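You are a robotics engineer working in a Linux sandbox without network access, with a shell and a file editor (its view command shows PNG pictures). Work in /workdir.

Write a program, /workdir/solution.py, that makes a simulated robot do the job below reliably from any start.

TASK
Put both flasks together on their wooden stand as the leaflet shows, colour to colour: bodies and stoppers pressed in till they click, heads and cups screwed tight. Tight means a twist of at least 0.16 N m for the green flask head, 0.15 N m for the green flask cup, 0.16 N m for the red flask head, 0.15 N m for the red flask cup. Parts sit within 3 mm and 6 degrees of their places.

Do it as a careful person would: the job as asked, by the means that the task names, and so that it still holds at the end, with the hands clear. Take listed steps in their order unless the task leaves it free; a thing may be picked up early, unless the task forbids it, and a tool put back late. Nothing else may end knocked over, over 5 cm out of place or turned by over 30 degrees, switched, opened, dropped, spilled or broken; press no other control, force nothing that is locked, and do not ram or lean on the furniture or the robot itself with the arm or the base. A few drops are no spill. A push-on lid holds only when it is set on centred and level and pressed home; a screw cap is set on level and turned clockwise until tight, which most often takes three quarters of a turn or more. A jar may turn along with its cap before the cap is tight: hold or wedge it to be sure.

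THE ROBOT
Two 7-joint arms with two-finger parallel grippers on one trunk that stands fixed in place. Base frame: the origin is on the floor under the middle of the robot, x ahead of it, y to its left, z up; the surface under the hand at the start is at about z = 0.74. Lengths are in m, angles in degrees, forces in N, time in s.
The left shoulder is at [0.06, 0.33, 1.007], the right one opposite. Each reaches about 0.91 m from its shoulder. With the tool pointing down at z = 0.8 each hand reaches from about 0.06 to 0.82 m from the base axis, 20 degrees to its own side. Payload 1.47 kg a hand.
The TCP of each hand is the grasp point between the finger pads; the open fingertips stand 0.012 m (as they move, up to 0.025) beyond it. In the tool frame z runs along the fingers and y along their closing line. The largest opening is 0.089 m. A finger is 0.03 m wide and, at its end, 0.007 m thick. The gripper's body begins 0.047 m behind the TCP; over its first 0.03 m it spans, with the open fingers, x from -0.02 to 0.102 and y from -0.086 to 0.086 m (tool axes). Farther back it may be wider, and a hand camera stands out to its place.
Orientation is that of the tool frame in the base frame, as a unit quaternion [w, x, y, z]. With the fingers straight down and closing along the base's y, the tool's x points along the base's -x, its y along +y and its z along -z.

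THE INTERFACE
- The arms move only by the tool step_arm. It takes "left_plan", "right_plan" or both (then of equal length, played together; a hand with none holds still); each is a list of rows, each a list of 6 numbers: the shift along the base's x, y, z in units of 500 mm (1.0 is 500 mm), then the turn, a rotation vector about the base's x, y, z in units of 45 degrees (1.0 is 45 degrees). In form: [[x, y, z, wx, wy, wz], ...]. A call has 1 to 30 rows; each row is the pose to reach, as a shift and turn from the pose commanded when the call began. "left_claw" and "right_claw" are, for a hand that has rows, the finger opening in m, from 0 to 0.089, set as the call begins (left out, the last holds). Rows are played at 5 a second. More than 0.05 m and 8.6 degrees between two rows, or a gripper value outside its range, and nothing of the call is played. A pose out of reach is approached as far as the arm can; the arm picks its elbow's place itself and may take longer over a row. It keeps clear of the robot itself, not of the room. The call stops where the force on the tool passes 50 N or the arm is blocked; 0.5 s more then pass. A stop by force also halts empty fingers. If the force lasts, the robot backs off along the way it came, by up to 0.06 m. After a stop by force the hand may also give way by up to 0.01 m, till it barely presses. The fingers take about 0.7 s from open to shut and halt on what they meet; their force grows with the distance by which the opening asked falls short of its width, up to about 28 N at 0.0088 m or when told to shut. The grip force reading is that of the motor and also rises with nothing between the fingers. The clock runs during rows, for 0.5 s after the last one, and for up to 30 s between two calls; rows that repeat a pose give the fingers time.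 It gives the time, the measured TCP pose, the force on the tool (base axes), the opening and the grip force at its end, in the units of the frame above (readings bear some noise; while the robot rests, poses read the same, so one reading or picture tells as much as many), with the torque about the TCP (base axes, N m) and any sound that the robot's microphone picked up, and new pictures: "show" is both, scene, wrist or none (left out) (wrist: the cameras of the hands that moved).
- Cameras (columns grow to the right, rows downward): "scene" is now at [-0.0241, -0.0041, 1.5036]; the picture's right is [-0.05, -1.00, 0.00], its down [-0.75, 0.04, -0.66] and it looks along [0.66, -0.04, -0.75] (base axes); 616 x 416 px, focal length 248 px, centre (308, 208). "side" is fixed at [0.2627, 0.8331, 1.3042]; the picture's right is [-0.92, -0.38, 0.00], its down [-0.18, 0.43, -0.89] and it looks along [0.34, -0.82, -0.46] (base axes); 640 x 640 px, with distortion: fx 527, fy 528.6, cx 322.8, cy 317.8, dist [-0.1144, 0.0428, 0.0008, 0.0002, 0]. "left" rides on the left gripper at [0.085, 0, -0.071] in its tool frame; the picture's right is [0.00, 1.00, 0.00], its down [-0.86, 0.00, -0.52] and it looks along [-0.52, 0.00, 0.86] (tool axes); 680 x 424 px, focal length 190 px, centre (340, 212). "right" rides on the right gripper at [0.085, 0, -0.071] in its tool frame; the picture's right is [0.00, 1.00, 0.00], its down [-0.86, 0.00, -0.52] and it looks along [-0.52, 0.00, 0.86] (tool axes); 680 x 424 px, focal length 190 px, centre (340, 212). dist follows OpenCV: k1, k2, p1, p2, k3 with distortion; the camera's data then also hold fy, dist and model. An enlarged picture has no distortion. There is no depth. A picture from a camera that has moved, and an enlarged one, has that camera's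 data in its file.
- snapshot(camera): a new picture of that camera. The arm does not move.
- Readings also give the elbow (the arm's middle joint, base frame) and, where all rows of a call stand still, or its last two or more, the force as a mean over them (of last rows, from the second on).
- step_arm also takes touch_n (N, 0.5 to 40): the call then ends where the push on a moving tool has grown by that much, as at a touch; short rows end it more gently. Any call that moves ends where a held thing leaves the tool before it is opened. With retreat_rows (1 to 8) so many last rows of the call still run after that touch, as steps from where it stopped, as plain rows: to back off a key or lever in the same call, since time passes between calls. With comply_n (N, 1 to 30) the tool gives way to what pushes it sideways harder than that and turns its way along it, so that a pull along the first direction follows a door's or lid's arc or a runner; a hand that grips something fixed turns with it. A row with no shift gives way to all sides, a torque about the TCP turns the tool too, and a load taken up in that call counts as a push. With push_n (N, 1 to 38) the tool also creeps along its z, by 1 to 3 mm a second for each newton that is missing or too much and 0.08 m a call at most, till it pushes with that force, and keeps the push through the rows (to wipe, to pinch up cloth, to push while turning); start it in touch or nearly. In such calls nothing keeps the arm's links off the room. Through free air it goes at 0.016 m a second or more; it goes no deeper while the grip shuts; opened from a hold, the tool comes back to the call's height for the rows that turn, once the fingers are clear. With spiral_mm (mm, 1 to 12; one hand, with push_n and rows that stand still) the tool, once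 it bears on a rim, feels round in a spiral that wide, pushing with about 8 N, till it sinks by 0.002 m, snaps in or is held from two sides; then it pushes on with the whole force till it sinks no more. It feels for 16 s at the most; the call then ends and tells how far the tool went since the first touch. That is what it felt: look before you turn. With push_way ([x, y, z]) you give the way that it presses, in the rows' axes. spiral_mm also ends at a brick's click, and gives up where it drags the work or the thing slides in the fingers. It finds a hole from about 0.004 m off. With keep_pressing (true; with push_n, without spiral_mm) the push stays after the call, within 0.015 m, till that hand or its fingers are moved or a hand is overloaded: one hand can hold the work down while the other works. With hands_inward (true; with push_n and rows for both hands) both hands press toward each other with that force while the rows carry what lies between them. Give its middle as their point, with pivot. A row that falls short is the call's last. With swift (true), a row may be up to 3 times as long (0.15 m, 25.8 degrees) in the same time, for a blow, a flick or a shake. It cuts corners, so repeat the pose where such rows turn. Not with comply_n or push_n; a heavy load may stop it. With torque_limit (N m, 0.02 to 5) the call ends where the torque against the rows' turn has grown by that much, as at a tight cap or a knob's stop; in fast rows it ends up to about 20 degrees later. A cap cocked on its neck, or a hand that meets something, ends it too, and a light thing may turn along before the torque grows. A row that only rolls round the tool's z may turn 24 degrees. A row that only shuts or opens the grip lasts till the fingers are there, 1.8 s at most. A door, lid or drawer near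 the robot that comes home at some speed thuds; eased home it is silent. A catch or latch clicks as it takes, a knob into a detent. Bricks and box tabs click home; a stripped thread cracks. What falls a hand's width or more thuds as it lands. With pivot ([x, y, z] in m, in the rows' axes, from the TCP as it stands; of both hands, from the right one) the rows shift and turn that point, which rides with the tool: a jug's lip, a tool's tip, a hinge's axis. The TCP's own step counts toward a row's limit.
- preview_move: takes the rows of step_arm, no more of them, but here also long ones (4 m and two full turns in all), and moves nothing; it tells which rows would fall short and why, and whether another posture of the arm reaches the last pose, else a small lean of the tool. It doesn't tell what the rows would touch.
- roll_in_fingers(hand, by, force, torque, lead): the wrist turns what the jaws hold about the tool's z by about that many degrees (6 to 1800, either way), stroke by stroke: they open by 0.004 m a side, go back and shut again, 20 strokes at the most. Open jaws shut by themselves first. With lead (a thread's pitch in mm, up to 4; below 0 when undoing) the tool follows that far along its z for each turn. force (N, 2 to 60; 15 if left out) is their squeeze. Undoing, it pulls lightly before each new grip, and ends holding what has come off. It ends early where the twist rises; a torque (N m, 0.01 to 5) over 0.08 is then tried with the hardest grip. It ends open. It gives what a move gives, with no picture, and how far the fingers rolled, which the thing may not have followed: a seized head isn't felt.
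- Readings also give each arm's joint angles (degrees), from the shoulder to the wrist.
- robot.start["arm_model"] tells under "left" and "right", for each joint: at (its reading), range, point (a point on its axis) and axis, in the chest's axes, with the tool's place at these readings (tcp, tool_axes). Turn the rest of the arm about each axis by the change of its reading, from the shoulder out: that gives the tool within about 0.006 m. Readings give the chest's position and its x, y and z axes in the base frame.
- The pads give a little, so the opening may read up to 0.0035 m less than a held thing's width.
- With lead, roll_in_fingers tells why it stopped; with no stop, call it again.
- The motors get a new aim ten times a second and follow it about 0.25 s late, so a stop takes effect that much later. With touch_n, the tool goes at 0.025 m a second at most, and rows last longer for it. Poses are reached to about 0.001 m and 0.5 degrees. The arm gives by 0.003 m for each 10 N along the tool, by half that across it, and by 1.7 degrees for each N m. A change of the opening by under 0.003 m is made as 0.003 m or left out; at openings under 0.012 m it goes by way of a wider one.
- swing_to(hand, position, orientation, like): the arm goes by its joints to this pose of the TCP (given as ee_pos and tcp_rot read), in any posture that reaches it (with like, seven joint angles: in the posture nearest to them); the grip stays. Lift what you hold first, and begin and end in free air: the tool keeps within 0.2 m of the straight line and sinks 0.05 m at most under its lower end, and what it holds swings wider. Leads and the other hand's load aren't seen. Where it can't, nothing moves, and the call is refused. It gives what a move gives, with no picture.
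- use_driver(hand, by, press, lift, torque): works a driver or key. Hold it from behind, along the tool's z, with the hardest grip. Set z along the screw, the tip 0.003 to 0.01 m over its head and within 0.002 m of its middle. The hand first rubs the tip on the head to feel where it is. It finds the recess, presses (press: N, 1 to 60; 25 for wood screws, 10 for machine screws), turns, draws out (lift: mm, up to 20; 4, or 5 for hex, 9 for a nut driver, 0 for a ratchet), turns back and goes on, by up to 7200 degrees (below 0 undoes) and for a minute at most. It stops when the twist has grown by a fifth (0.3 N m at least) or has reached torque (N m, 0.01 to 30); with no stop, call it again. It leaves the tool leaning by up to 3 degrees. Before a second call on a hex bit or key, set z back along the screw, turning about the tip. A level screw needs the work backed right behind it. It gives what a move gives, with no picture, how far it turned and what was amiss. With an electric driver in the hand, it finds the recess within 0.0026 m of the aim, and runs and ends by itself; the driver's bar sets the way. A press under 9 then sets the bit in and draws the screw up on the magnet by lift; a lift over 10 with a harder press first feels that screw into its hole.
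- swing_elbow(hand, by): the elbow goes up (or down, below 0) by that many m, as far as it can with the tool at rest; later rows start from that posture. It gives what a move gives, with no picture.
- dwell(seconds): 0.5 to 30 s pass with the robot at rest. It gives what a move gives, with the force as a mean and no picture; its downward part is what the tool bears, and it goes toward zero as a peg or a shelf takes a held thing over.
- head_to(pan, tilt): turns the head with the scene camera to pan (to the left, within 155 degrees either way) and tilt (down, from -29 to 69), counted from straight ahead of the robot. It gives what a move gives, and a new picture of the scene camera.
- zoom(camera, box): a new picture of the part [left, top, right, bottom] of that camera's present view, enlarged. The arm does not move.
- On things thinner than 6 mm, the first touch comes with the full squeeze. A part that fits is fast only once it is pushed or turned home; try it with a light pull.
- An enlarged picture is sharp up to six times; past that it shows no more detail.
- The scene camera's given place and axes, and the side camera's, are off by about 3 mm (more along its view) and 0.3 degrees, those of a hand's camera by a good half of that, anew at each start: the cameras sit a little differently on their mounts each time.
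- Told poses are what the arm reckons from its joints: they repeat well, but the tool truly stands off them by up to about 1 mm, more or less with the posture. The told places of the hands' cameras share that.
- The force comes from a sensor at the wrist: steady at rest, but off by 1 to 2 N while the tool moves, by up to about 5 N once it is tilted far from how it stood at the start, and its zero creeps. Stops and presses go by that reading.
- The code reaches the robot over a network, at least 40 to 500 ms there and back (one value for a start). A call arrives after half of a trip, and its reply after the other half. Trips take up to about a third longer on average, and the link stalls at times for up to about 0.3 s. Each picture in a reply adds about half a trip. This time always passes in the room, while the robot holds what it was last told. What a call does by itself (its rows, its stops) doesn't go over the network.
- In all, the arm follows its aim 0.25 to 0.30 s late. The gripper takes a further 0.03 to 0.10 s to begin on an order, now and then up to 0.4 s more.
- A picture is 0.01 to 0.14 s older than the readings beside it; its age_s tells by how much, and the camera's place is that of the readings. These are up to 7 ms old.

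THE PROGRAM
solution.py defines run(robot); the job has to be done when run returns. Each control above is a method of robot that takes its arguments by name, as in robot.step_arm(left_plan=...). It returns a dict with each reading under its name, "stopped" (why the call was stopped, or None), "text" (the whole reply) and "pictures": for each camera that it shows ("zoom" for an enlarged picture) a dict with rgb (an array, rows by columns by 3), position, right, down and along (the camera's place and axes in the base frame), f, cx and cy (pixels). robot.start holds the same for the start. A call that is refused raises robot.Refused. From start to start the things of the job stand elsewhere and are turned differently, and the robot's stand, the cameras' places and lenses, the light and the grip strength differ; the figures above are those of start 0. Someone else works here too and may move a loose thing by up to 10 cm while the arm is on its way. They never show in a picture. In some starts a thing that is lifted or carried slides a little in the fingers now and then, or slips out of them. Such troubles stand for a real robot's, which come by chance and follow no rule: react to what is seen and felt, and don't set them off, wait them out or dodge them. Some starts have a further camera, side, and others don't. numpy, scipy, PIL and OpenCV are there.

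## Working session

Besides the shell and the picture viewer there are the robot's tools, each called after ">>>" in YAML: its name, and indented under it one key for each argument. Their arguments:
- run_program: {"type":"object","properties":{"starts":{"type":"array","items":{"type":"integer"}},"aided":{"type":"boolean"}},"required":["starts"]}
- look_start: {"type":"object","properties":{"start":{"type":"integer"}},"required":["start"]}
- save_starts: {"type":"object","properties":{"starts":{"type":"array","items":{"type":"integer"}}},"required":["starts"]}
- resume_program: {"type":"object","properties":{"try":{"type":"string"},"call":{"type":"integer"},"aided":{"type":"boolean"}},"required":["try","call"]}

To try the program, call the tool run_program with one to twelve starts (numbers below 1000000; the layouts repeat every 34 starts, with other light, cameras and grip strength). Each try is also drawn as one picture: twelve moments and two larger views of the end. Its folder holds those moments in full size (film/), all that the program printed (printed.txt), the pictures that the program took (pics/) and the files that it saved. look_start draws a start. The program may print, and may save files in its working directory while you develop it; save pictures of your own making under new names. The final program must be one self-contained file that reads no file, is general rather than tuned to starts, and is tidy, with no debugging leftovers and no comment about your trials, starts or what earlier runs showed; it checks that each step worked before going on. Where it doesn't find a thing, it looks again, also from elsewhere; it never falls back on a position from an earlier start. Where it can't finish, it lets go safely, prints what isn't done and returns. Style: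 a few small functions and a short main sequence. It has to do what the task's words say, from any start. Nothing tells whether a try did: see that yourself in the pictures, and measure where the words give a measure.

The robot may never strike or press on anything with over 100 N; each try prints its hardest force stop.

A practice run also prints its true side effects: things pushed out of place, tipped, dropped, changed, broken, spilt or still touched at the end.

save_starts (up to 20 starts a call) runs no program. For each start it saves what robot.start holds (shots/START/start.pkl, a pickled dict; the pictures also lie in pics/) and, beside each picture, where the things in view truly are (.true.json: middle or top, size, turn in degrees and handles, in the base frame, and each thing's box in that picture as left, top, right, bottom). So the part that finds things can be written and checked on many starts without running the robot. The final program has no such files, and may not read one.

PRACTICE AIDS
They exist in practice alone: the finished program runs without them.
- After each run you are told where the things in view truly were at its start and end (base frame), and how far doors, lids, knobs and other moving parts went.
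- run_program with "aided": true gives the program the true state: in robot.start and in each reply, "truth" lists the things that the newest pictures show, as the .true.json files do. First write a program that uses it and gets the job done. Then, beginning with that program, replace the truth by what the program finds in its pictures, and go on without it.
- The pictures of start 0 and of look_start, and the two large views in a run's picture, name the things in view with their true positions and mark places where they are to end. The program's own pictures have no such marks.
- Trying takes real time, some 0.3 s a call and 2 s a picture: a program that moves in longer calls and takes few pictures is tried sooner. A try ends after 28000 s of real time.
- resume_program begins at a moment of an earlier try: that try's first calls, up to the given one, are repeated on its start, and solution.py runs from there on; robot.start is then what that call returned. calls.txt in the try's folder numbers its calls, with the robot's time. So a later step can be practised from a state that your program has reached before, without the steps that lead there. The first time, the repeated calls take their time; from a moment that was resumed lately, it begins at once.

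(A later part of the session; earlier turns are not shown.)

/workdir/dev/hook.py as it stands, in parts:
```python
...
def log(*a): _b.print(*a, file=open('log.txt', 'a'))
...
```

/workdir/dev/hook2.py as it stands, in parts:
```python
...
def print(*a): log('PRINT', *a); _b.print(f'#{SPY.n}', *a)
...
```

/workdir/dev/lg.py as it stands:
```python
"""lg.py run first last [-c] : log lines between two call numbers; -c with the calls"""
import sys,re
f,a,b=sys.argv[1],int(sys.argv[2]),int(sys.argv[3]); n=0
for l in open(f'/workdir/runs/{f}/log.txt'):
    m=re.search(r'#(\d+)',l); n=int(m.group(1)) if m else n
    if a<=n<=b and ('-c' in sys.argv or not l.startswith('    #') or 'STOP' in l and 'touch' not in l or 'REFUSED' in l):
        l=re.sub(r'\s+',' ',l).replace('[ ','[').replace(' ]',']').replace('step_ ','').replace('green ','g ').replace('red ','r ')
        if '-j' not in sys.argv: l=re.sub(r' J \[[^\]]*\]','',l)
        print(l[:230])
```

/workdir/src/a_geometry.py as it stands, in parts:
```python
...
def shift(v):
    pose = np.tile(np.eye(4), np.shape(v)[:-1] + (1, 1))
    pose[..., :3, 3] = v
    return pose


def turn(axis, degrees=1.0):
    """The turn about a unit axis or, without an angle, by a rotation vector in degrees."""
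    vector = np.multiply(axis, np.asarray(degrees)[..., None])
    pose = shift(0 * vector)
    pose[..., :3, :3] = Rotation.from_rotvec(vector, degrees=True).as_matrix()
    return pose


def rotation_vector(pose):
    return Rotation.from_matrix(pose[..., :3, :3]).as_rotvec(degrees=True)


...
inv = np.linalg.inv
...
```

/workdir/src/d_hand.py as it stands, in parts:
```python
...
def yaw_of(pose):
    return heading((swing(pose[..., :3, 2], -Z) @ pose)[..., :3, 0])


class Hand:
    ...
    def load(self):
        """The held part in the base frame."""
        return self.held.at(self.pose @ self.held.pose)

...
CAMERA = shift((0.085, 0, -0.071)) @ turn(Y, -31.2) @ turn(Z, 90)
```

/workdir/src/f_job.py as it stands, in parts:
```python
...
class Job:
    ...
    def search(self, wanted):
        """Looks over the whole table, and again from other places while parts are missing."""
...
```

View /tmp/o.png

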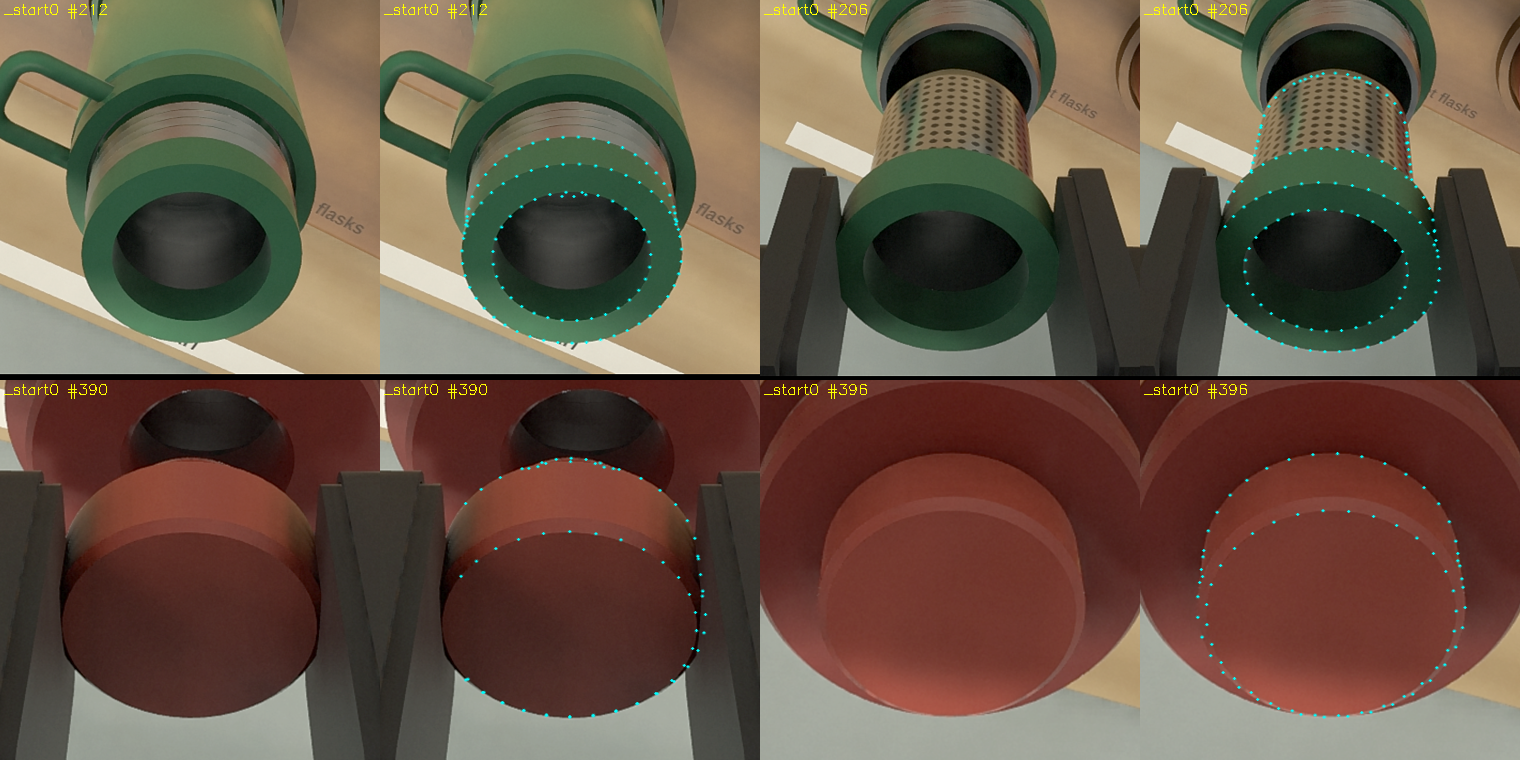

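```bash
cd /workdir; cat > /tmp/r.py <<'E'
import sys; sys.path.insert(0,'/workdir/dev')
from looks import *
np.set_printoptions(precision=2)
for run in ('020_start0',):
    for n in (10,12,14,16,18,21,23,25,27,29,69,85,95,103,117,172,190,206,327,366,390,419):
        d=pickle.load(open(f'runs/{run}/look{n}.pkl','rb')); p=d['pic']
        axes=np.column_stack([p[k] for k in ('right','down','along')]); cam=shift(p['position'])@turn(rotation_vector(axes))
        rel=inv(d['pose'])@cam; base=cam[:3,3]-(d['pose']@CAMERA)[:3,3]
        print(n,d['key'],'yaw %.0f'%yaw_of(d['pose']),'tool',rel[:3,3]*1e3,rotation_vector(inv(CAMERA)@rel),'base diff',base*1e3,p.get('age_s'))
print(p.keys(),p['position'],p['right'])
E
python3 /tmp/r.py
```

```text
10 ('green', 'seat') yaw -143 tool [ 84.59  -0.33 -70.45] [ 0.07  0.   -0.05] base diff [ 0.63 -0.09 -0.42] 0.034
12 ('green', 'seat') yaw -33 tool [ 85.33   0.1  -70.59] [ 0.11 -0.02 -0.05] base diff [ 0.3  -0.32 -0.31] 0.037
14 ('green', 'seat') yaw 76 tool [ 84.88   0.42 -70.34] [ 0.11 -0.04 -0.04] base diff [ 0.51 -0.31 -0.52] 0.043
16 ('green', 'seat') yaw -33 tool [ 85.42  -0.2  -70.11] [-0.02  0.03 -0.13] base diff [ 0.65 -0.18 -0.75] 0.016
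18 ('green', 'seat') yaw -33 tool [ 85.09   0.28 -70.34] [ 0.08 -0.03 -0.05] base diff [ 0.06 -0.37 -0.61] 0.021
21 ('red', 'seat') yaw -92 tool [ 84.09   0.35 -72.07] [ 0.    0.   -0.16] base diff [-0.58  0.83  1.04] 0.02
23 ('red', 'seat') yaw 19 tool [ 85.57  -1.29 -71.94] [ 0.03 -0.04  0.02] base diff [-0.13  1.32  1.06] 0.03
25 ('red', 'seat') yaw 129 tool [ 86.42   0.5  -71.84] [0.07 0.1  0.04] base diff [-0.7   1.36  0.81] 0.016
27 ('red', 'seat') yaw 19 tool [ 85.39  -1.72 -72.21] [ 0.03  0.02 -0.14] base diff [-0.48  1.65  1.27] 0.022
29 ('red', 'seat') yaw 19 tool [ 85.14  -1.1  -71.87] [ 0.04  0.   -0.05] base diff [-0.44  1.01  0.87] 0.031
69 ('green', 'boot') yaw -3 tool [ 85.21  -0.24 -70.59] [ 0.07  0.03 -0.13] base diff [ 0.22  0.22 -0.41] 0.014
85 ('red', 'boot') yaw -11 tool [ 84.21  -1.34 -71.44] [ 0.02 -0.   -0.01] base diff [-0.51  1.47  0.43] 0.029
95 ('green', 'body') yaw 90 tool [ 86.6   -0.57 -70.62] [ 0.14 -0.02  0.03] base diff [-0.57  1.41  0.86] 0.031
103 ('green', 'body') yaw -0 tool [ 83.68  -1.69 -71.2 ] [ 0.14  0.07 -0.07] base diff [-0.79  1.7   1.07] 0.02
117 ('green', 'body') yaw 29 tool [ 85.24  -1.61 -72.03] [ 0.11  0.09 -0.15] base diff [-0.56  1.53  1.03] 0.033
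172 ('green', 'ring') yaw -70 tool [ 83.49   0.   -72.1 ] [ 0.08  0.06 -0.12] base diff [-0.52  1.42  1.1 ] 0.019
190 ('red', 'ring') yaw -90 tool [ 84.5    0.6  -71.71] [-0.18 -0.07  0.02] base diff [-0.6  0.5  0.7] 0.037
206 ('green', 'strainer') yaw 29 tool [ 85.04  -1.06 -72.63] [ 0.22 -0.02 -0.04] base diff [-0.49  0.94  1.63] 0.03
327 ('red', 'strainer') yaw -40 tool [ 85.47   0.13 -70.67] [ 0.13 -0.11 -0.07] base diff [ 0.28 -0.4  -0.34] 0.041
366 ('red', 'body') yaw -10 tool [ 85.   -0.3 -70.4] [0.25 0.02 0.06] base diff [0.64 0.19 0.  ] 0.027
390 ('red', 'stopper') yaw 19 tool [ 85.02  -1.58 -71.77] [ 0.09 -0.01 -0.05] base diff [-0.48  1.51  0.77] 0.031
419 ('red', 'cup') yaw -40 tool [ 84.92  -0.22 -70.71] [ 0.14 -0.01 -0.04] base diff [ 0.15  0.17 -0.3 ] 0.017
dict_keys(['position', 'right', 'down', 'along', 'f', 'cx', 'cy', 'age_s', 'rgb']) [ 0.45 -0.04  0.88] [-0.65 -0.76  0.  ]
```

```bash
cd /workdir; for r in 020_start0 020_start9; do python3 - $r <<'E'
import re,sys
on=False
for l in open(f'runs/{sys.argv[1]}/log.txt'):
    if l.startswith('  press'): on=True; print('\n'+l.strip()[:30],end=': ')
    elif l.startswith('  check'): on=False
    elif on and ('plan=1 ' in l or 'heard' in l):
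        m=re.search(r'\[([^\]]*)\] F \[([^\]]*)\].* w ([\d.]+)',l); p=m.group(1).split(); F=m.group(2).split()
        print(f'z{p[2]} F{F[2]} w{m.group(3)}'+(' SNAP' if 'heard' in l else ''),end=' | ')
E
done; echo; grep -h "roll_" runs/020*/log.txt | cut -c1-250; python3 dev/lg.py 020_start0 436 461 | grep -v "^ *$"; grep -c . runs/020_start9/log.txt; python3 dev/lg.py 020_start9 58 202 | grep -E "plan|inspect" | cut -c1-150
```

```text
press right green body (after : z914.4 F4.2 w27.2 | z914.4 F7.8 w27.2 | z914.3 F11.3 w27.5 | z914.3 F14.3 w27.5 | z914.1 F17.5 w28.2 | z913.4 F17.2 w22.7 SNAP | 
press right red body (after #1: z932. F4.6 w33.3 | z931.7 F8.1 w33.3 | z931.6 F11.6 w33.6 | z931.5 F14.9 w33.9 | z930.9 F19.1 w33.9 | z930.2 F20.4 w30.4 SNAP | 
press right red stopper (after: z967.1 F4.2 w17.3 | z966.9 F8.1 w17.3 | z966.7 F11.2 w17.3 | z966.5 F15.4 w17.6 | z966.4 F17.5 w17.6 | z966.3 F21.5 w17.9 | z964.4 F24. w19.8 SNAP | 
press left green body (after #: z913.7 F4.8 w26.7 | z913.4 F8.5 w26.7 | z913.2 F12.1 w27.3 | z913. F15.9 w27.3 | z912. F17.9 w27.6 SNAP | 
press right red body (after #1: z931.3 F4.3 w33.3 | z931.3 F7.5 w33.3 | z931.1 F11.1 w33.6 | z931. F13.8 w33.6 | z930.8 F17.6 w33.9 | z929.8 F22.4 w31.2 SNAP | 
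press right red stopper (after: z966.5 F4.1 w16.5 | z966.3 F7.2 w16.5 | z966.3 F10.4 w16.5 | z965.1 F12.4 w16.5 SNAP | 
    #373 t675 roll_ r by=900 force=15 torque=0.25 lead=3 [ 603.6 -149.   928.6] F [-0.6  0.6  0.1] Tz -0.01 w 67.8 J [ 50  26 -38  94  18  66 107] STOP the twist at the wrist rose to the torque asked for fingers rolled: 669.0
    #449 t858 roll_ r by=900 force=15 torque=0.25 lead=3 [ 604.1 -149.2  953.6] F [-0.6  0.6 -0.1] Tz -0.01 w 67.8 J [ 31  21 -15  92   6  67 116] STOP the twist at the wrist rose to the torque asked for fingers rolled: 670.0
    #256 t476 roll_ r by=900 force=15 torque=0.25 lead=3 [602.6   0.8 927.1] F [-0.2 -0.7  0. ] Tz 0.01 w 66.3 J [ 19  37  18  73 -11  73   4] STOP the twist at the wrist rose to the torque asked for fingers rolled: 702.0
    #313 t623 roll_ l by=900 force=15 torque=0.25 lead=3 [601.7  -0.3 953.5] F [-0.2  0.1  0.2] Tz -0.02 w 66.9 J [26 34  9 72 -5 74  2] STOP the twist at the wrist rose to the torque asked for fingers rolled: 712.0
 screw r cup (after #437, t784) 
 #442 locate r body 0.55 moved [2.2 -2. 0.] [605.2 -148.8 835.] t0.1 ERR [1.2 0.2 0.] t0 
 #446 locate r cup 0.89 moved [0.3 -0.3 -0.8] [603.3 -147.1 940.6] t0.5 ERR [-0.7 1.9 -0.4] t0 
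 #449 t858 roll_ r by=900 force=15 torque=0.25 lead=3 [604.1 -149.2 953.6] F [-0.6 0.6 -0.1] Tz -0.01 w 67.8 STOP the twist at the wrist rose to the torque asked for fingers rolled: 670.0 
 check right r cup (after #449, t858) 
 #452 locate r cup 0.88 moved [0.4 -0.3 -1.3] [603.3 -147.1 934.6] t0.6 ERR [-0.7 1.9 -0.4] t0 
 aim_loop r (after #457, t876) 
 #459 locate r cup 0.91 moved [0.1 -0.4 -1.3] [603.1 -147.2 934.6] t0.5 ERR [-0.9 1.8 -0.4] t0 
PRINT Not done: g strainer, g head, g stopper, g cup 
420
 plan left direct=True cost 2 pitch 0 tilt 0 yaw 0 gap 9 roomy=True 0.4s 
 #61 inspect g boot [167.9 166.9 166.1 93.7 88.5] moved [-0.9 -0.3 -0.] [467.3 203.5 759.] t0.0 ERR [-0.7 0.5 0.] t0 
 plan left direct=True cost 2 pitch 0 tilt 0 yaw 0 gap 9 roomy=True 0.2s 
 plan left direct=True cost 9 pitch 0 tilt 16 yaw -0 gap 9 roomy=True 0.3s 
 #77 inspect r boot [167.9 80. 77.5 75.9 73.1] moved [-0.5 -0.1 0.1] [456. 1.8 758.1] t16.4 ERR [0. 0.8 1.1] t16 
 plan left direct=True cost 9 pitch 0 tilt 16 yaw 0 gap 9 roomy=True 0.2s 
 plan left direct=False cost 63 pitch 45 tilt 46 yaw -67 gap 9 roomy=True 0.4s 
 #93 inspect g body [83.8 55.1 54. -32.1] moved [-2.7 -0.2 0.1] [723.4 252.2 773.4] t90.6 ERR [0.4 1.2 0.4] t90 
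 plan left direct=False cost 56 pitch 45 tilt 46 yaw -66 gap 9 roomy=True 0.2s 
 plan left direct=True cost 5 pitch 0 tilt 0 yaw -15 gap 9 roomy=True 0.5s 
 #109 inspect g body [61.5] moved [1.2 0. -0.1] [302.7 -0.1 802.] t0.1 ERR [0.7 0.9 0.] t0 
 plan left direct=True cost 3 pitch 0 tilt 0 yaw -15 gap 9 roomy=True 0.3s 
 plan left direct=False cost 100 pitch 45 tilt 48 yaw 73 gap 9 roomy=True 0.4s 
 #135 inspect r body [82.2 20.6 18.5] moved [-0.3 1.4 -0.7] [714.9 -29.5 776.] t90.0 ERR [-0.1 0.5 0.] t90 
 plan left direct=False cost 67 pitch 60 tilt 33 yaw 75 gap 9 roomy=True 0.2s 
 plan right direct=True cost 2 pitch 0 tilt 0 yaw 5 gap 9 roomy=True 0.5s 
 #152 inspect r body [100.4] moved [-0.4 2.8 -0.6] [400.8 -47.4 811.] t0.1 ERR [-1.2 -0.4 0.] t0 
 plan right direct=True cost 2 pitch 0 tilt 0 yaw 15 gap 9 roomy=True 0.3s 
 #173 t274 r plan=2 [600.4 -1.3 931.3] F [-0.1 -0.8 -0.2] Tz 0.01 w 30.3 STOP stopped in row 2 (right hand): the held thing left the tool; 
 plan left direct=True cost 7 pitch 0 tilt 0 yaw -33 gap 9 roomy=True 0.2s 
 #179 inspect g ring [106.4 61. 55.1 48.5] moved [1.1 0.8 -0.] [390.8 -155.5 744.5] t0.1 y117 ERR [-0.2 1. 0.5] t0 y118.0 
 plan left direct=True cost 4 pitch 0 tilt 0 yaw -33 gap 9 roomy=True 0.2s 
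 plan left direct=True cost 0 pitch 0 tilt 0 yaw -2 gap 9 roomy=True 0.3s 
 #196 inspect r ring [108.5 93.5 59.1 46.8] moved [0. -0.2 -0.] [562.6 317.6 753.5] t0.1 y-162 ERR [-0.4 -0.1 0.5] t0 y-161.0 
 plan left direct=True cost 0 pitch 0 tilt 0 yaw -2 gap 9 roomy=True 0.2s 
```

```bash
cd /workdir; ls; ls src dev runs | head -100; wc -l src/*
```

```text
dev
pics
runs
shots
solution.py
src
start0
dev:
__pycache__
build.py
ed.py
geo.py
hook.py
hook2.py
kin.py
lg.py
lg.sh
lib0.py
lib1.py
looks.py
mont.py
rect.py
t_ident.py
t_plan.py
tools.py
truth.py
vis.py

runs:
002_start1
004_start0
005_start0
006_start0
007_start0
008_start0
009_start35
009_start36
009_start37
009_start38
009_start39
009_start40
009_start41
009_start42
009_start43
009_start44
009_start45
009_start46
010_start0
011_start0
012_start0
013_start0
014_start0
015_start0
016_start0
017_start13
017_start17
017_start26
017_start9
018_start1
019_start41
019_start50
019_start58
019_start62
020_start0
020_start9

src:
a_geometry.py
b_vision.py
c_world.py
d_hand.py
e_plan.py
f_job.py
g_main.py
  251 src/a_geometry.py
  186 src/b_vision.py
  138 src/c_world.py
  160 src/d_hand.py
  140 src/e_plan.py
  357 src/f_job.py
   13 src/g_main.py
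 1245 total
```

```bash
cd /workdir; cat src/a_geometry.py src/b_vision.py
```

```text
"""Puts the green and the red flask together on their stand, in the order of the leaflet.

Each part is a turned solid of known outline. It is found by its colour and measured by fitting that outline to
the edges in a wrist picture. A part that lies on its side or out of reach is first stood up on a free spot. It is
then gripped along its axis, lined up with its seat in one picture, set in by touch and pressed or screwed home.
Poses are 4 x 4 matrices in the base frame; a part's origin is the middle of its foot, its z runs up its axis.
"""
from collections import namedtuple
from contextlib import contextmanager
from itertools import chain, product

import cv2
import numpy as np
from scipy.optimize import least_squares, linear_sum_assignment
from scipy.spatial.transform import Rotation

MM = 0.001
X, Y, Z = np.eye(3)
TABLE, BOARD, STAND = 0.740, 0.749, 0.761
SIDES = {'green': 1, 'red': -1}
STEPS = ('boot', 'body', 'ring', 'strainer', 'head', 'stopper', 'cup')
SURE, LIKELY = 0.6, 0.45
TIGHT = 0.25

# What each part sits on, how far its foot ends up below that one's top, how much higher it rests until it is
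# pressed or screwed home (mm).
FITS = {'boot': ('seat', 7, 0), 'body': ('boot', 17.4, 1.5), 'ring': ('body', 24, 0), 'strainer': ('body', 35, 0),
        'head': ('body', 13.1, 6), 'stopper': ('head', 8, 1.5), 'cup': ('head', 10, 5.5)}


class Trouble(Exception):
    """A step did not go as it should."""


# ---------------------------------------------------------------- poses

def norm(v):
    return np.linalg.norm(v, axis=-1)


def unit(v):
    return v / np.maximum(norm(v), 1e-12)[..., None]


def shift(v):
    pose = np.tile(np.eye(4), np.shape(v)[:-1] + (1, 1))
    pose[..., :3, 3] = v
    return pose


def turn(axis, degrees=1.0):
    """The turn about a unit axis or, without an angle, by a rotation vector in degrees."""
    vector = np.multiply(axis, np.asarray(degrees)[..., None])
    pose = shift(0 * vector)
    pose[..., :3, :3] = Rotation.from_rotvec(vector, degrees=True).as_matrix()
    return pose


def rotation_vector(pose):
    return Rotation.from_matrix(pose[..., :3, :3]).as_rotvec(degrees=True)


def angle(a, b):
    return np.degrees(np.arctan2(norm(np.cross(a, b)), np.sum(a * b, axis=-1)))


def swing(a, b):
    """The shortest turn that takes direction a to direction b."""
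    return turn(unit(np.cross(a, b) + 1e-9 * Y), angle(a, b))


def raised(pose, height):
    return shift(Z * height) @ pose


def about(point, rotation):
    return shift(point) @ rotation @ shift(-point)


def heading(v):
    return np.degrees(np.arctan2(v[..., 1], v[..., 0]))


def wrap(degrees):
    return (degrees + 180) % 360 - 180


def carry(pose, points):
    return points @ np.swapaxes(pose[..., :3, :3], -1, -2) + pose[..., None, :3, 3]


def circle(count):
    return turn(Z, np.arange(count) * 360 / count)[:, :3, 0]


inv = np.linalg.inv


# ---------------------------------------------------------------- solids

class Box:
    def __init__(self, low, high, pose=np.eye(4)):
        self.half = np.abs(np.subtract(high, low)) * MM / 2
        self.pose = pose @ shift(np.add(high, low) * MM / 2)

    def distance(self, points):
        beyond = np.abs((points - self.pose[:3, 3]) @ self.pose[:3, :3]) - self.half
        return norm(np.maximum(beyond, 0)) + np.minimum(beyond.max(-1), 0)

    def cast(self, eye, rays):
        """How many ray lengths from the eye each ray meets the box."""
        eye, rays = (eye - self.pose[:3, 3]) @ self.pose[:3, :3], rays @ self.pose[:3, :3] + 1e-12
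        enter, leave = [((side * np.sign(rays) * self.half - eye) / rays) for side in (-1, 1)]
        enter, leave = enter.max(-1), leave.min(-1)
        return np.where((enter < leave) & (enter > 0), enter, np.inf)

    def skin(self):
        spacing = np.clip(self.half.max() / 2, 8 * MM, 18 * MM)
        grid = np.array(list(product(*[np.linspace(-1, 1, int(2 * h / spacing) + 2) for h in self.half])))
        return carry(self.pose, grid[np.abs(grid).max(1) == 1] * self.half)


class Shape:
    """A turned solid, given by the corners (radius, height; mm) of its section, anticlockwise.

    `bands` are where it can be gripped (radius, from, to), `bare` numbers the sides that aren't in the flask's
    colour, `rests` gives the tilts at which it lies still, `ridges` the radius and height of thread ridges.
    """

    def __init__(self, corners, wider, bands=(), bare=(), rests=(0, 90, 180), ridges=()):
        self.start = np.array([(r + wider if r else 0, z) for r, z in corners]) * MM
        self.end = np.roll(self.start, -1, axis=0)
        self.painted = ~np.isin(np.arange(len(corners)), bare)
        self.radius, self.height = self.start.max(0)
        self.rests, self.bands = rests, [np.add(band, (wider, 0, 0)) * MM for band in bands]
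        self.drums = [(max(r0, r1), z0, z1) for (r0, z0), (r1, z1) in zip(self.start, self.end) if z1 > z0]
        normals = unit(self.end - self.start)[:, ::-1] * (1, -1)
        rims, self.crisp = [], []
        circles = [(*corner, *(before + after), before[0] * after[0] == 0)
                   for corner, before, after in zip(self.start, np.roll(normals, 1, axis=0), normals) if corner[0]]
        for r, z, out, up, crisp in circles + [((r + wider) * MM, z * MM, 1, 0, True) for r, z in ridges]:
            spokes = circle(max(32, int(r / 0.4 / MM)))
            rims.append(np.stack([spokes * r + z * Z, np.cross(Z, spokes), spokes * out + up * Z]))
            self.crisp += [crisp] * len(spokes)
        self.rims = np.concatenate(rims, axis=1)
        self.skin = np.concatenate([circle(16) * r + z * Z for r, z0, z1 in self.drums
                                    for z in np.linspace(z0, z1, int((z1 - z0) / 12 / MM) + 2)])

    def contours(self, eye):
        """Points, tangents and outward directions along the rims and the flanks, and which bound a flat face."""
        lines, away = [self.rims], norm(eye[:2])
        for (r, z0, z1), side in product(self.drums, (-1, 1)):
            if z1 - z0 > 5 * MM and away > r:
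                out = turn(Z, heading(eye) + side * np.degrees(np.arccos(r / away)))[:3, 0]
                points = out * r + np.arange(z0 + 1.5 * MM, z1 - MM, 2.5 * MM)[:, None] * Z
                lines.append(np.stack(np.broadcast_arrays(points, Z, out)))
        lines = np.concatenate(lines, axis=1)
        return lines, np.pad(self.crisp, (0, lines.shape[1] - len(self.crisp)))

    def cast(self, eye, rays):
        """For each ray and each side, how many ray lengths from the eye they meet."""
        (r0, z0), (dr, dz) = self.start.T, (self.end - self.start).T
        flat = dz == 0
        slope = dr / np.where(flat, 1, dz)
        level, rise = r0 + slope * (eye[2] - z0), rays[..., 2:]
        a, b, c = np.sum(rays[..., :2] ** 2, -1, keepdims=True), rays[..., :2] @ eye[:2, None], eye[:2] @ eye[:2]
        qa, qb, qc = a - (slope * rise) ** 2, b - level * slope * rise, c - level ** 2
        with np.errstate(all='ignore'):
            t = np.where(flat, (z0 - eye[2]) / rise, (-qb - np.sign(dz) * np.sqrt(qb * qb - qa * qc)) / qa)
            along = np.where(flat, (np.sqrt(a * t * t + 2 * b * t + c) - r0) / dr, (eye[2] + t * rise - z0) / dz)
            return np.where((along >= 0) & (along <= 1) & (t > 0), t, np.inf)


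def flask_shapes(wider, length):
    neck = length - 24
    return {
        'seat': Shape([(0, -0.1), (33.1, -0.1), (33.1, 7), (29.1, 7), (27.5, 0), (20, 0), (0, 0)], wider,
                      bare=range(5), rests=(0,)),
        'boot': Shape([(0, 0), (25.5, 0), (27, 2), (27, 20), (25.3, 20), (24.5, 2.6), (0, 2.6)], wider,
                      [(27, 9, 20)]),
        'body': Shape([(0, 0), (23, 0), (24, 1.5), (24, neck), (18.3, neck), (18.3, neck + 11), (19.1, neck + 12),
                       (19.1, length - 2), (18, length), (16.3, length), (16.3, 10), (0, 10)], wider,
                      [(19.1, neck + 2, neck + 22), (24, neck - 34, neck - 10)],
                      bare=range(4, 11), ridges=[(19.1, neck + z) for z in (12.1, 15.1, 18.1, 21.1)]),
        'ring': Shape([(20, 0), (24, 0), (24, 9), (20, 9)], wider, [(24, 2, 9)], rests=(0,)),
        'strainer': Shape([(0, 0), (13.3, 0), (15.3, 4.5), (15.3, 35), (18.2, 35), (18.2, 44), (13.1, 44),
                           (13.1, 35), (13.1, 3), (0, 3)], wider, [(18.2, 35.5, 44)], bare=(0, 1, 2, 7, 8),
                          rests=(0, 84, 180)),
        'head': Shape([(20.8, 0), (24, 0), (24, 27), (19.8, 27), (19.8, 36.7), (18.8, 38), (7.8, 38), (6.8, 24),
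                       (20.8, 24)], wider, [(24, 9, 27)]),
        'stopper': Shape([(0, 0), (5.6, 0), (6.6, 2), (6.6, 8), (11, 8), (11, 17), (10, 18), (0, 18)], wider,
                         [(11, 9, 17)], rests=(0, 57, 90, 180)),
        'cup': Shape([(20.8, 0), (24, 0), (24, 29), (23.1, 30), (0, 30), (0, 28), (20.8, 28)], wider,
                     [(24, 9, 29)]),
    }


SHAPES = {'green': flask_shapes(0, 124), 'red': flask_shapes(3, 142)}


class Part:
    """A flask's part, or its seat on the stand. A ring's x points along its loop."""

    def __init__(self, colour, kind, pose=None):
        self.colour, self.kind, self.pose, self.shape = colour, kind, pose, SHAPES[colour][kind]
        self.key = colour, kind

    def __str__(self):
        return f'{self.colour} {self.kind}'

    def at(self, pose):
        return Part(self.colour, self.kind, pose)

    @property
    def foot(self):
        return self.pose[:3, 3]

    @property
    def axis(self):
        return self.pose[:3, 2]

    @property
    def middle(self):
        return self.foot + self.axis * self.shape.height / 2

    @property
    def tilt(self):
        return angle(self.axis, Z)

    def loop(self):
        rim = self.shape.radius / MM
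        return [Box((rim - 2, -10, 2.5), (rim + 18, 10, 6.5), self.pose)] if self.kind == 'ring' else []

    def skin(self):
        return np.concatenate([carry(self.pose, self.shape.skin)] + [box.skin() for box in self.loop()])

    def distance(self, points):
        local = (points - self.foot) @ self.pose[:3, :3]
        radius, gaps = norm(local[..., :2]), [box.distance(points) for box in self.loop()]
        for r, z0, z1 in self.shape.drums:
            out, up = radius - r, np.maximum(z0 - local[..., 2], local[..., 2] - z1)
            gaps.append(np.hypot(np.maximum(out, 0), np.maximum(up, 0)) + np.minimum(np.maximum(out, up), 0))
        return np.min(gaps, axis=0)

    def hits(self, eye, rays):
        return self.shape.cast((eye - self.foot) @ self.pose[:3, :3], rays @ self.pose[:3, :3])

    def cast(self, eye, rays):
        return self.hits(eye, rays).min(-1)


# ---------------------------------------------------------------- vision

class View:
    """A picture with its camera, its colour masks (-1 to 1) and its edges. `screens` stand in the view."""

    def __init__(self, picture, mount=np.eye(4), screens=()):
        axes = np.column_stack([picture[name] for name in ('right', 'down', 'along')])
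        self.pose = shift(picture['position']) @ turn(rotation_vector(axes)) @ mount
        self.eye, self.screens = self.pose[:3, 3], list(screens)
        self.focal, self.centre = picture['f'], np.array([picture['cx'], picture['cy']]) - 0.5
        self.size = np.array(picture['rgb'].shape[1::-1])
        log = cv2.GaussianBlur(np.log(picture['rgb'].astype(np.float32) + 15), (0, 0), 0.8)
        red, green, blue = cv2.split(log)
        self.paint = {'red': np.clip((red - 1.6 * green + 0.6 * blue - 0.27) / 0.1, -1, 1),
                      'green': np.clip((green - 0.65 * red - 0.35 * blue - 0.16) / 0.06, -1, 1)}
        log += log - log.mean(2, keepdims=True)
        across, down = cv2.Sobel(log, -1, 1, 0) / 8, cv2.Sobel(log, -1, 0, 1) / 8
        self.tensor = np.dstack([(across ** 2 - down ** 2).mean(2), (2 * across * down).mean(2)])

    def project(self, points):
        local = (points - self.eye) @ self.pose[:3, :3]
        return self.centre + self.focal * local[..., :2] / np.maximum(local[..., 2:], MM)

    def point(self, pixel, height):
        ray = self.pose[:3, :3] @ np.append((pixel - self.centre) / self.focal, 1)
        return self.eye + ray * (height - self.eye[2]) / min(ray[2], -0.05)

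    def shows(self, points, things):
        pixels = self.project(points)
        seen = np.all((pixels > 2) & (pixels < self.size - 3), axis=-1)
        for thing in self.screens + things:
            seen &= thing.cast(self.eye, points - self.eye) > 1
        return seen

    def near(self, things, point, radius):
        """Those of the things that may overlap, in the picture, a ball about the point."""
        ray, own = unit(point - self.eye), radius / norm(point - self.eye)
        return [t for t in things if norm(unit(t.middle - self.eye) - ray) < own + size(t) / norm(t.middle - self.eye)]

    def colour(self, colour, points, others):
        """The colour mask along the rays to the points; 0 where that tells nothing about what is there."""
        known = self.shows(points, [other for other in others if other.colour != colour])
        for other in others:
            if other.colour == colour:
                known &= np.isinf(other.cast(self.eye, points - self.eye))
        return sample(self.paint[colour], self.project(points)) * known

    def edges(self, pixels, normals, reach):
        """Offsets and strengths (0 to 1) of the edges that cross each normal within `reach` pixels."""
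        offsets = np.arange(-reach - 1.0, reach + 2)
        tensor = sample(self.tensor, pixels[:, None] + normals[:, None] * offsets[:, None])
        nx, ny = normals.T[..., None]
        slope = np.sqrt(np.maximum(tensor[..., 0] * (nx * nx - ny * ny) + tensor[..., 1] * 2 * nx * ny, 0))
        before, here, after = slope[:, :-2], slope[:, 1:-1], slope[:, 2:]
        peak = (here > before) & (here >= after)
        exact = offsets[1:-1] + peak * (after - before) / (2 * np.abs(2 * here - before - after) + 1e-9)
        return exact, peak * here ** 2 / (here ** 2 + 0.02 ** 2)

    def blobs(self, colour, known, level=0.0):
        """The place of each patch of the colour that no known part accounts for, taken to lie on the table."""
        mask = np.uint8(self.paint[colour] > level)
        for part in known:
            if part.colour == colour:
                grown = part.skin() + 5 * MM * unit(part.skin() - part.middle)
                cv2.fillConvexPoly(mask, cv2.convexHull(np.int32(self.project(grown).clip(-1e4, 1e4))), 0)
        _, _, stats, centres = cv2.connectedComponentsWithStats(mask)
        for area, centre in zip(stats[1:, cv2.CC_STAT_AREA], centres[1:]):
            place = self.point(centre, STAND)
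            if np.sqrt(area) * ((place - self.eye) @ self.pose[:3, 2]) / self.focal > 9 * MM:
                yield place


def sample(image, pixels):
    return cv2.remap(image, pixels.astype(np.float32), None, cv2.INTER_LINEAR)


def size(part):
    return np.hypot(part.shape.radius, part.shape.height / 2)


def outline(part, view, others):
    """The part's visible contour points, their pixels, their normals there, and which are on its silhouette."""
    lines, crisp = part.shape.contours((view.eye - part.foot) @ part.pose[:3, :3])
    points, tangents, outward = lines @ part.pose[:3, :3].T
    points = points + part.foot
    beside = points + 0.15 * MM * outward
    own = part.cast(view.eye, beside - view.eye)
    seen = view.shows(beside, others) & np.where(crisp, own > 1, np.isinf(own))
    pixels = view.project(points[seen])
    along = unit(view.project(points[seen] + 0.1 * MM * tangents[seen]) - pixels)
    return points[seen], pixels, along[:, ::-1] * (1, -1), np.isinf(own[seen])


def fit(part, view, others, play, reach):
    """Moves the part onto the picture's edges; returns how well they bear out its silhouette and its inner rims.

    `play` is how far off it may be: sideways and in height (mm), and about its x and y (degrees).
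    """
    stiffness = np.diag(1 / np.square([play[0] * MM, play[0] * MM, play[1] * MM, play[2], play[3]]))
    others, moved = view.near(others, part.middle, size(part)), np.zeros(5)
    for width in np.geomspace(reach, 0.3 * MM, 5):
        points, pixels, normals, outer = outline(part, view, others)
        if len(points) < 12:
            return 0
        hinges = part.pose[:3, :2].T
        motions = [X, Y, Z] + [np.radians(np.cross(hinge, points - part.middle)) for hinge in hinges]
        slopes = np.column_stack([np.sum((view.project(points + 1e-5 * m) - pixels) * normals, 1) / 1e-5
                                  for m in motions])
        sigma = max(width * view.focal / ((part.middle - view.eye) @ view.pose[:3, 2]), 0.6)
        offsets, strengths = view.edges(pixels, normals, int(2.5 * sigma) + 1)
        step = np.zeros(5)
        for _ in range(6):
            support = strengths * np.exp(-0.5 * ((offsets - (slopes @ step)[:, None]) / sigma) ** 2)
            weights = support / (support.sum(1, keepdims=True) + 0.3) / (3 * sigma) ** 2
            step = np.linalg.solve(stiffness + slopes.T @ (slopes * weights.sum(1, keepdims=True)),
                                   slopes.T @ (weights * offsets).sum(1) - stiffness @ moved)
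        moved += step
        part.pose = shift(step[:3]) @ about(part.middle, turn(step[3:] @ hinges)) @ part.pose
    support = support.max(1)
    return (support[outer].sum() / 2 + np.sum(support[~outer] - 0.27)) / max(outer.sum(), len(points) / 3)


class Patch:
    """The colour mask round a place, on a grid that faces the camera, for trying silhouettes against it."""

    def __init__(self, part, view, others, slack):
        self.step, self.eye, self.centre = size(part) / 24, view.eye, part.middle
        self.slack = int(slack / self.step)
        self.blur = 1 + 2 * round(1.2 * norm(self.centre - self.eye) / view.focal / self.step)
        self.axes = swing(Z, unit(self.centre - self.eye))[:3, :2].T
        ticks = np.arange(-30 - self.slack, 31 + self.slack) * self.step
        points = self.centre + np.stack(np.meshgrid(ticks, ticks), -1) @ self.axes
        self.rays = (points - self.eye)[self.slack:self.slack + 61, self.slack:self.slack + 61]
        self.mask = view.colour(part.colour, points, view.near(others, self.centre, ticks[-1]))

    def match(self, part):
        """How well the part's silhouette fits at best (1: coloured inside, plain around), and the part moved there."""
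        hits = part.hits(self.eye, self.rays)
        inside = np.float32(np.isfinite(hits.min(-1)) & part.shape.painted[hits.argmin(-1)])
        fringe = cv2.dilate(inside, np.ones((self.blur, self.blur)))
        around = cv2.dilate(fringe, np.ones((5, 5))) - fringe
        template = (inside / (inside.sum() + 1) - around / (around.sum() + 1)) / 2
        _, score, _, best = cv2.minMaxLoc(cv2.matchTemplate(self.mask, template, cv2.TM_CCORR))
        step = self.step * norm(part.middle - self.eye) / norm(self.centre - self.eye)
        return score, part.at(shift(np.subtract(best, self.slack) * step @ self.axes) @ part.pose)


def attitudes(part):
    """The ways in which a part may rest, each as (tilt, play about its x and y, how unusual that is)."""
    yield 0, (0.3, 0.3), 0
    if part.kind in ('boot', 'ring', 'head', 'cup'):
        yield 16, (8, 8), 0.12
    for tilt in part.shape.rests[1:]:
        usual = part.kind == 'stopper' or part.kind in ('body', 'strainer') and tilt < 180
        yield tilt, (0.3, 0.3) if tilt == 180 else (10, 6), 0.05 if usual else 0.2


def headings(part, tilt):
    """The part, tilted so about its middle, in all directions."""
    count = 1 if tilt % 180 == 0 else 6 if tilt < 30 else 24 if part.kind == 'body' else 12
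    poses = shift(part.middle) @ turn(Z, np.arange(count) * 360 / count) @ turn(Y, tilt)
    return [part.at(pose @ shift(-Z * part.shape.height / 2)) for pose in poses]


def measure(part, view, others, play, reach=3 * MM):
    """Fits the part and rates the outcome: about 1 if it is what, and where, it is taken to be."""
    edges = fit(part, view, others, play, reach)
    if part.kind == 'ring':
        aim_ring(part, view, others)
    return edges + 0.4 * Patch(part, view, others, 0).match(part)[0]


def aim_ring(ring, view, others):
    """Turns the ring's x onto its loop; says whether the loop was seen."""
    rim, yaws = ring.shape.radius / MM, np.arange(360)
    wire = [(rim + out, side * 8, 4.5) for out in range(3, 14, 2) for side in (-1, 1)]
    wire += [(rim + 15.5, across, 4.5) for across in range(-6, 7, 2)]
    points = carry(ring.pose @ turn(Z, yaws), np.array(wire) * MM)
    scores = np.maximum(view.colour(ring.colour, points, [ring] + view.near(others, ring.middle, 0.045)), 0).mean(1)
    offsets = wrap(yaws - scores.argmax())
    weights = np.maximum(scores - 0.7 * scores.max(), 0) * (np.abs(offsets) < 10)
    if scores.max() > 0.3:
        ring.pose = ring.pose @ turn(Z, scores.argmax() + np.average(offsets, weights=weights))
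    return scores.max() > 0.3
```

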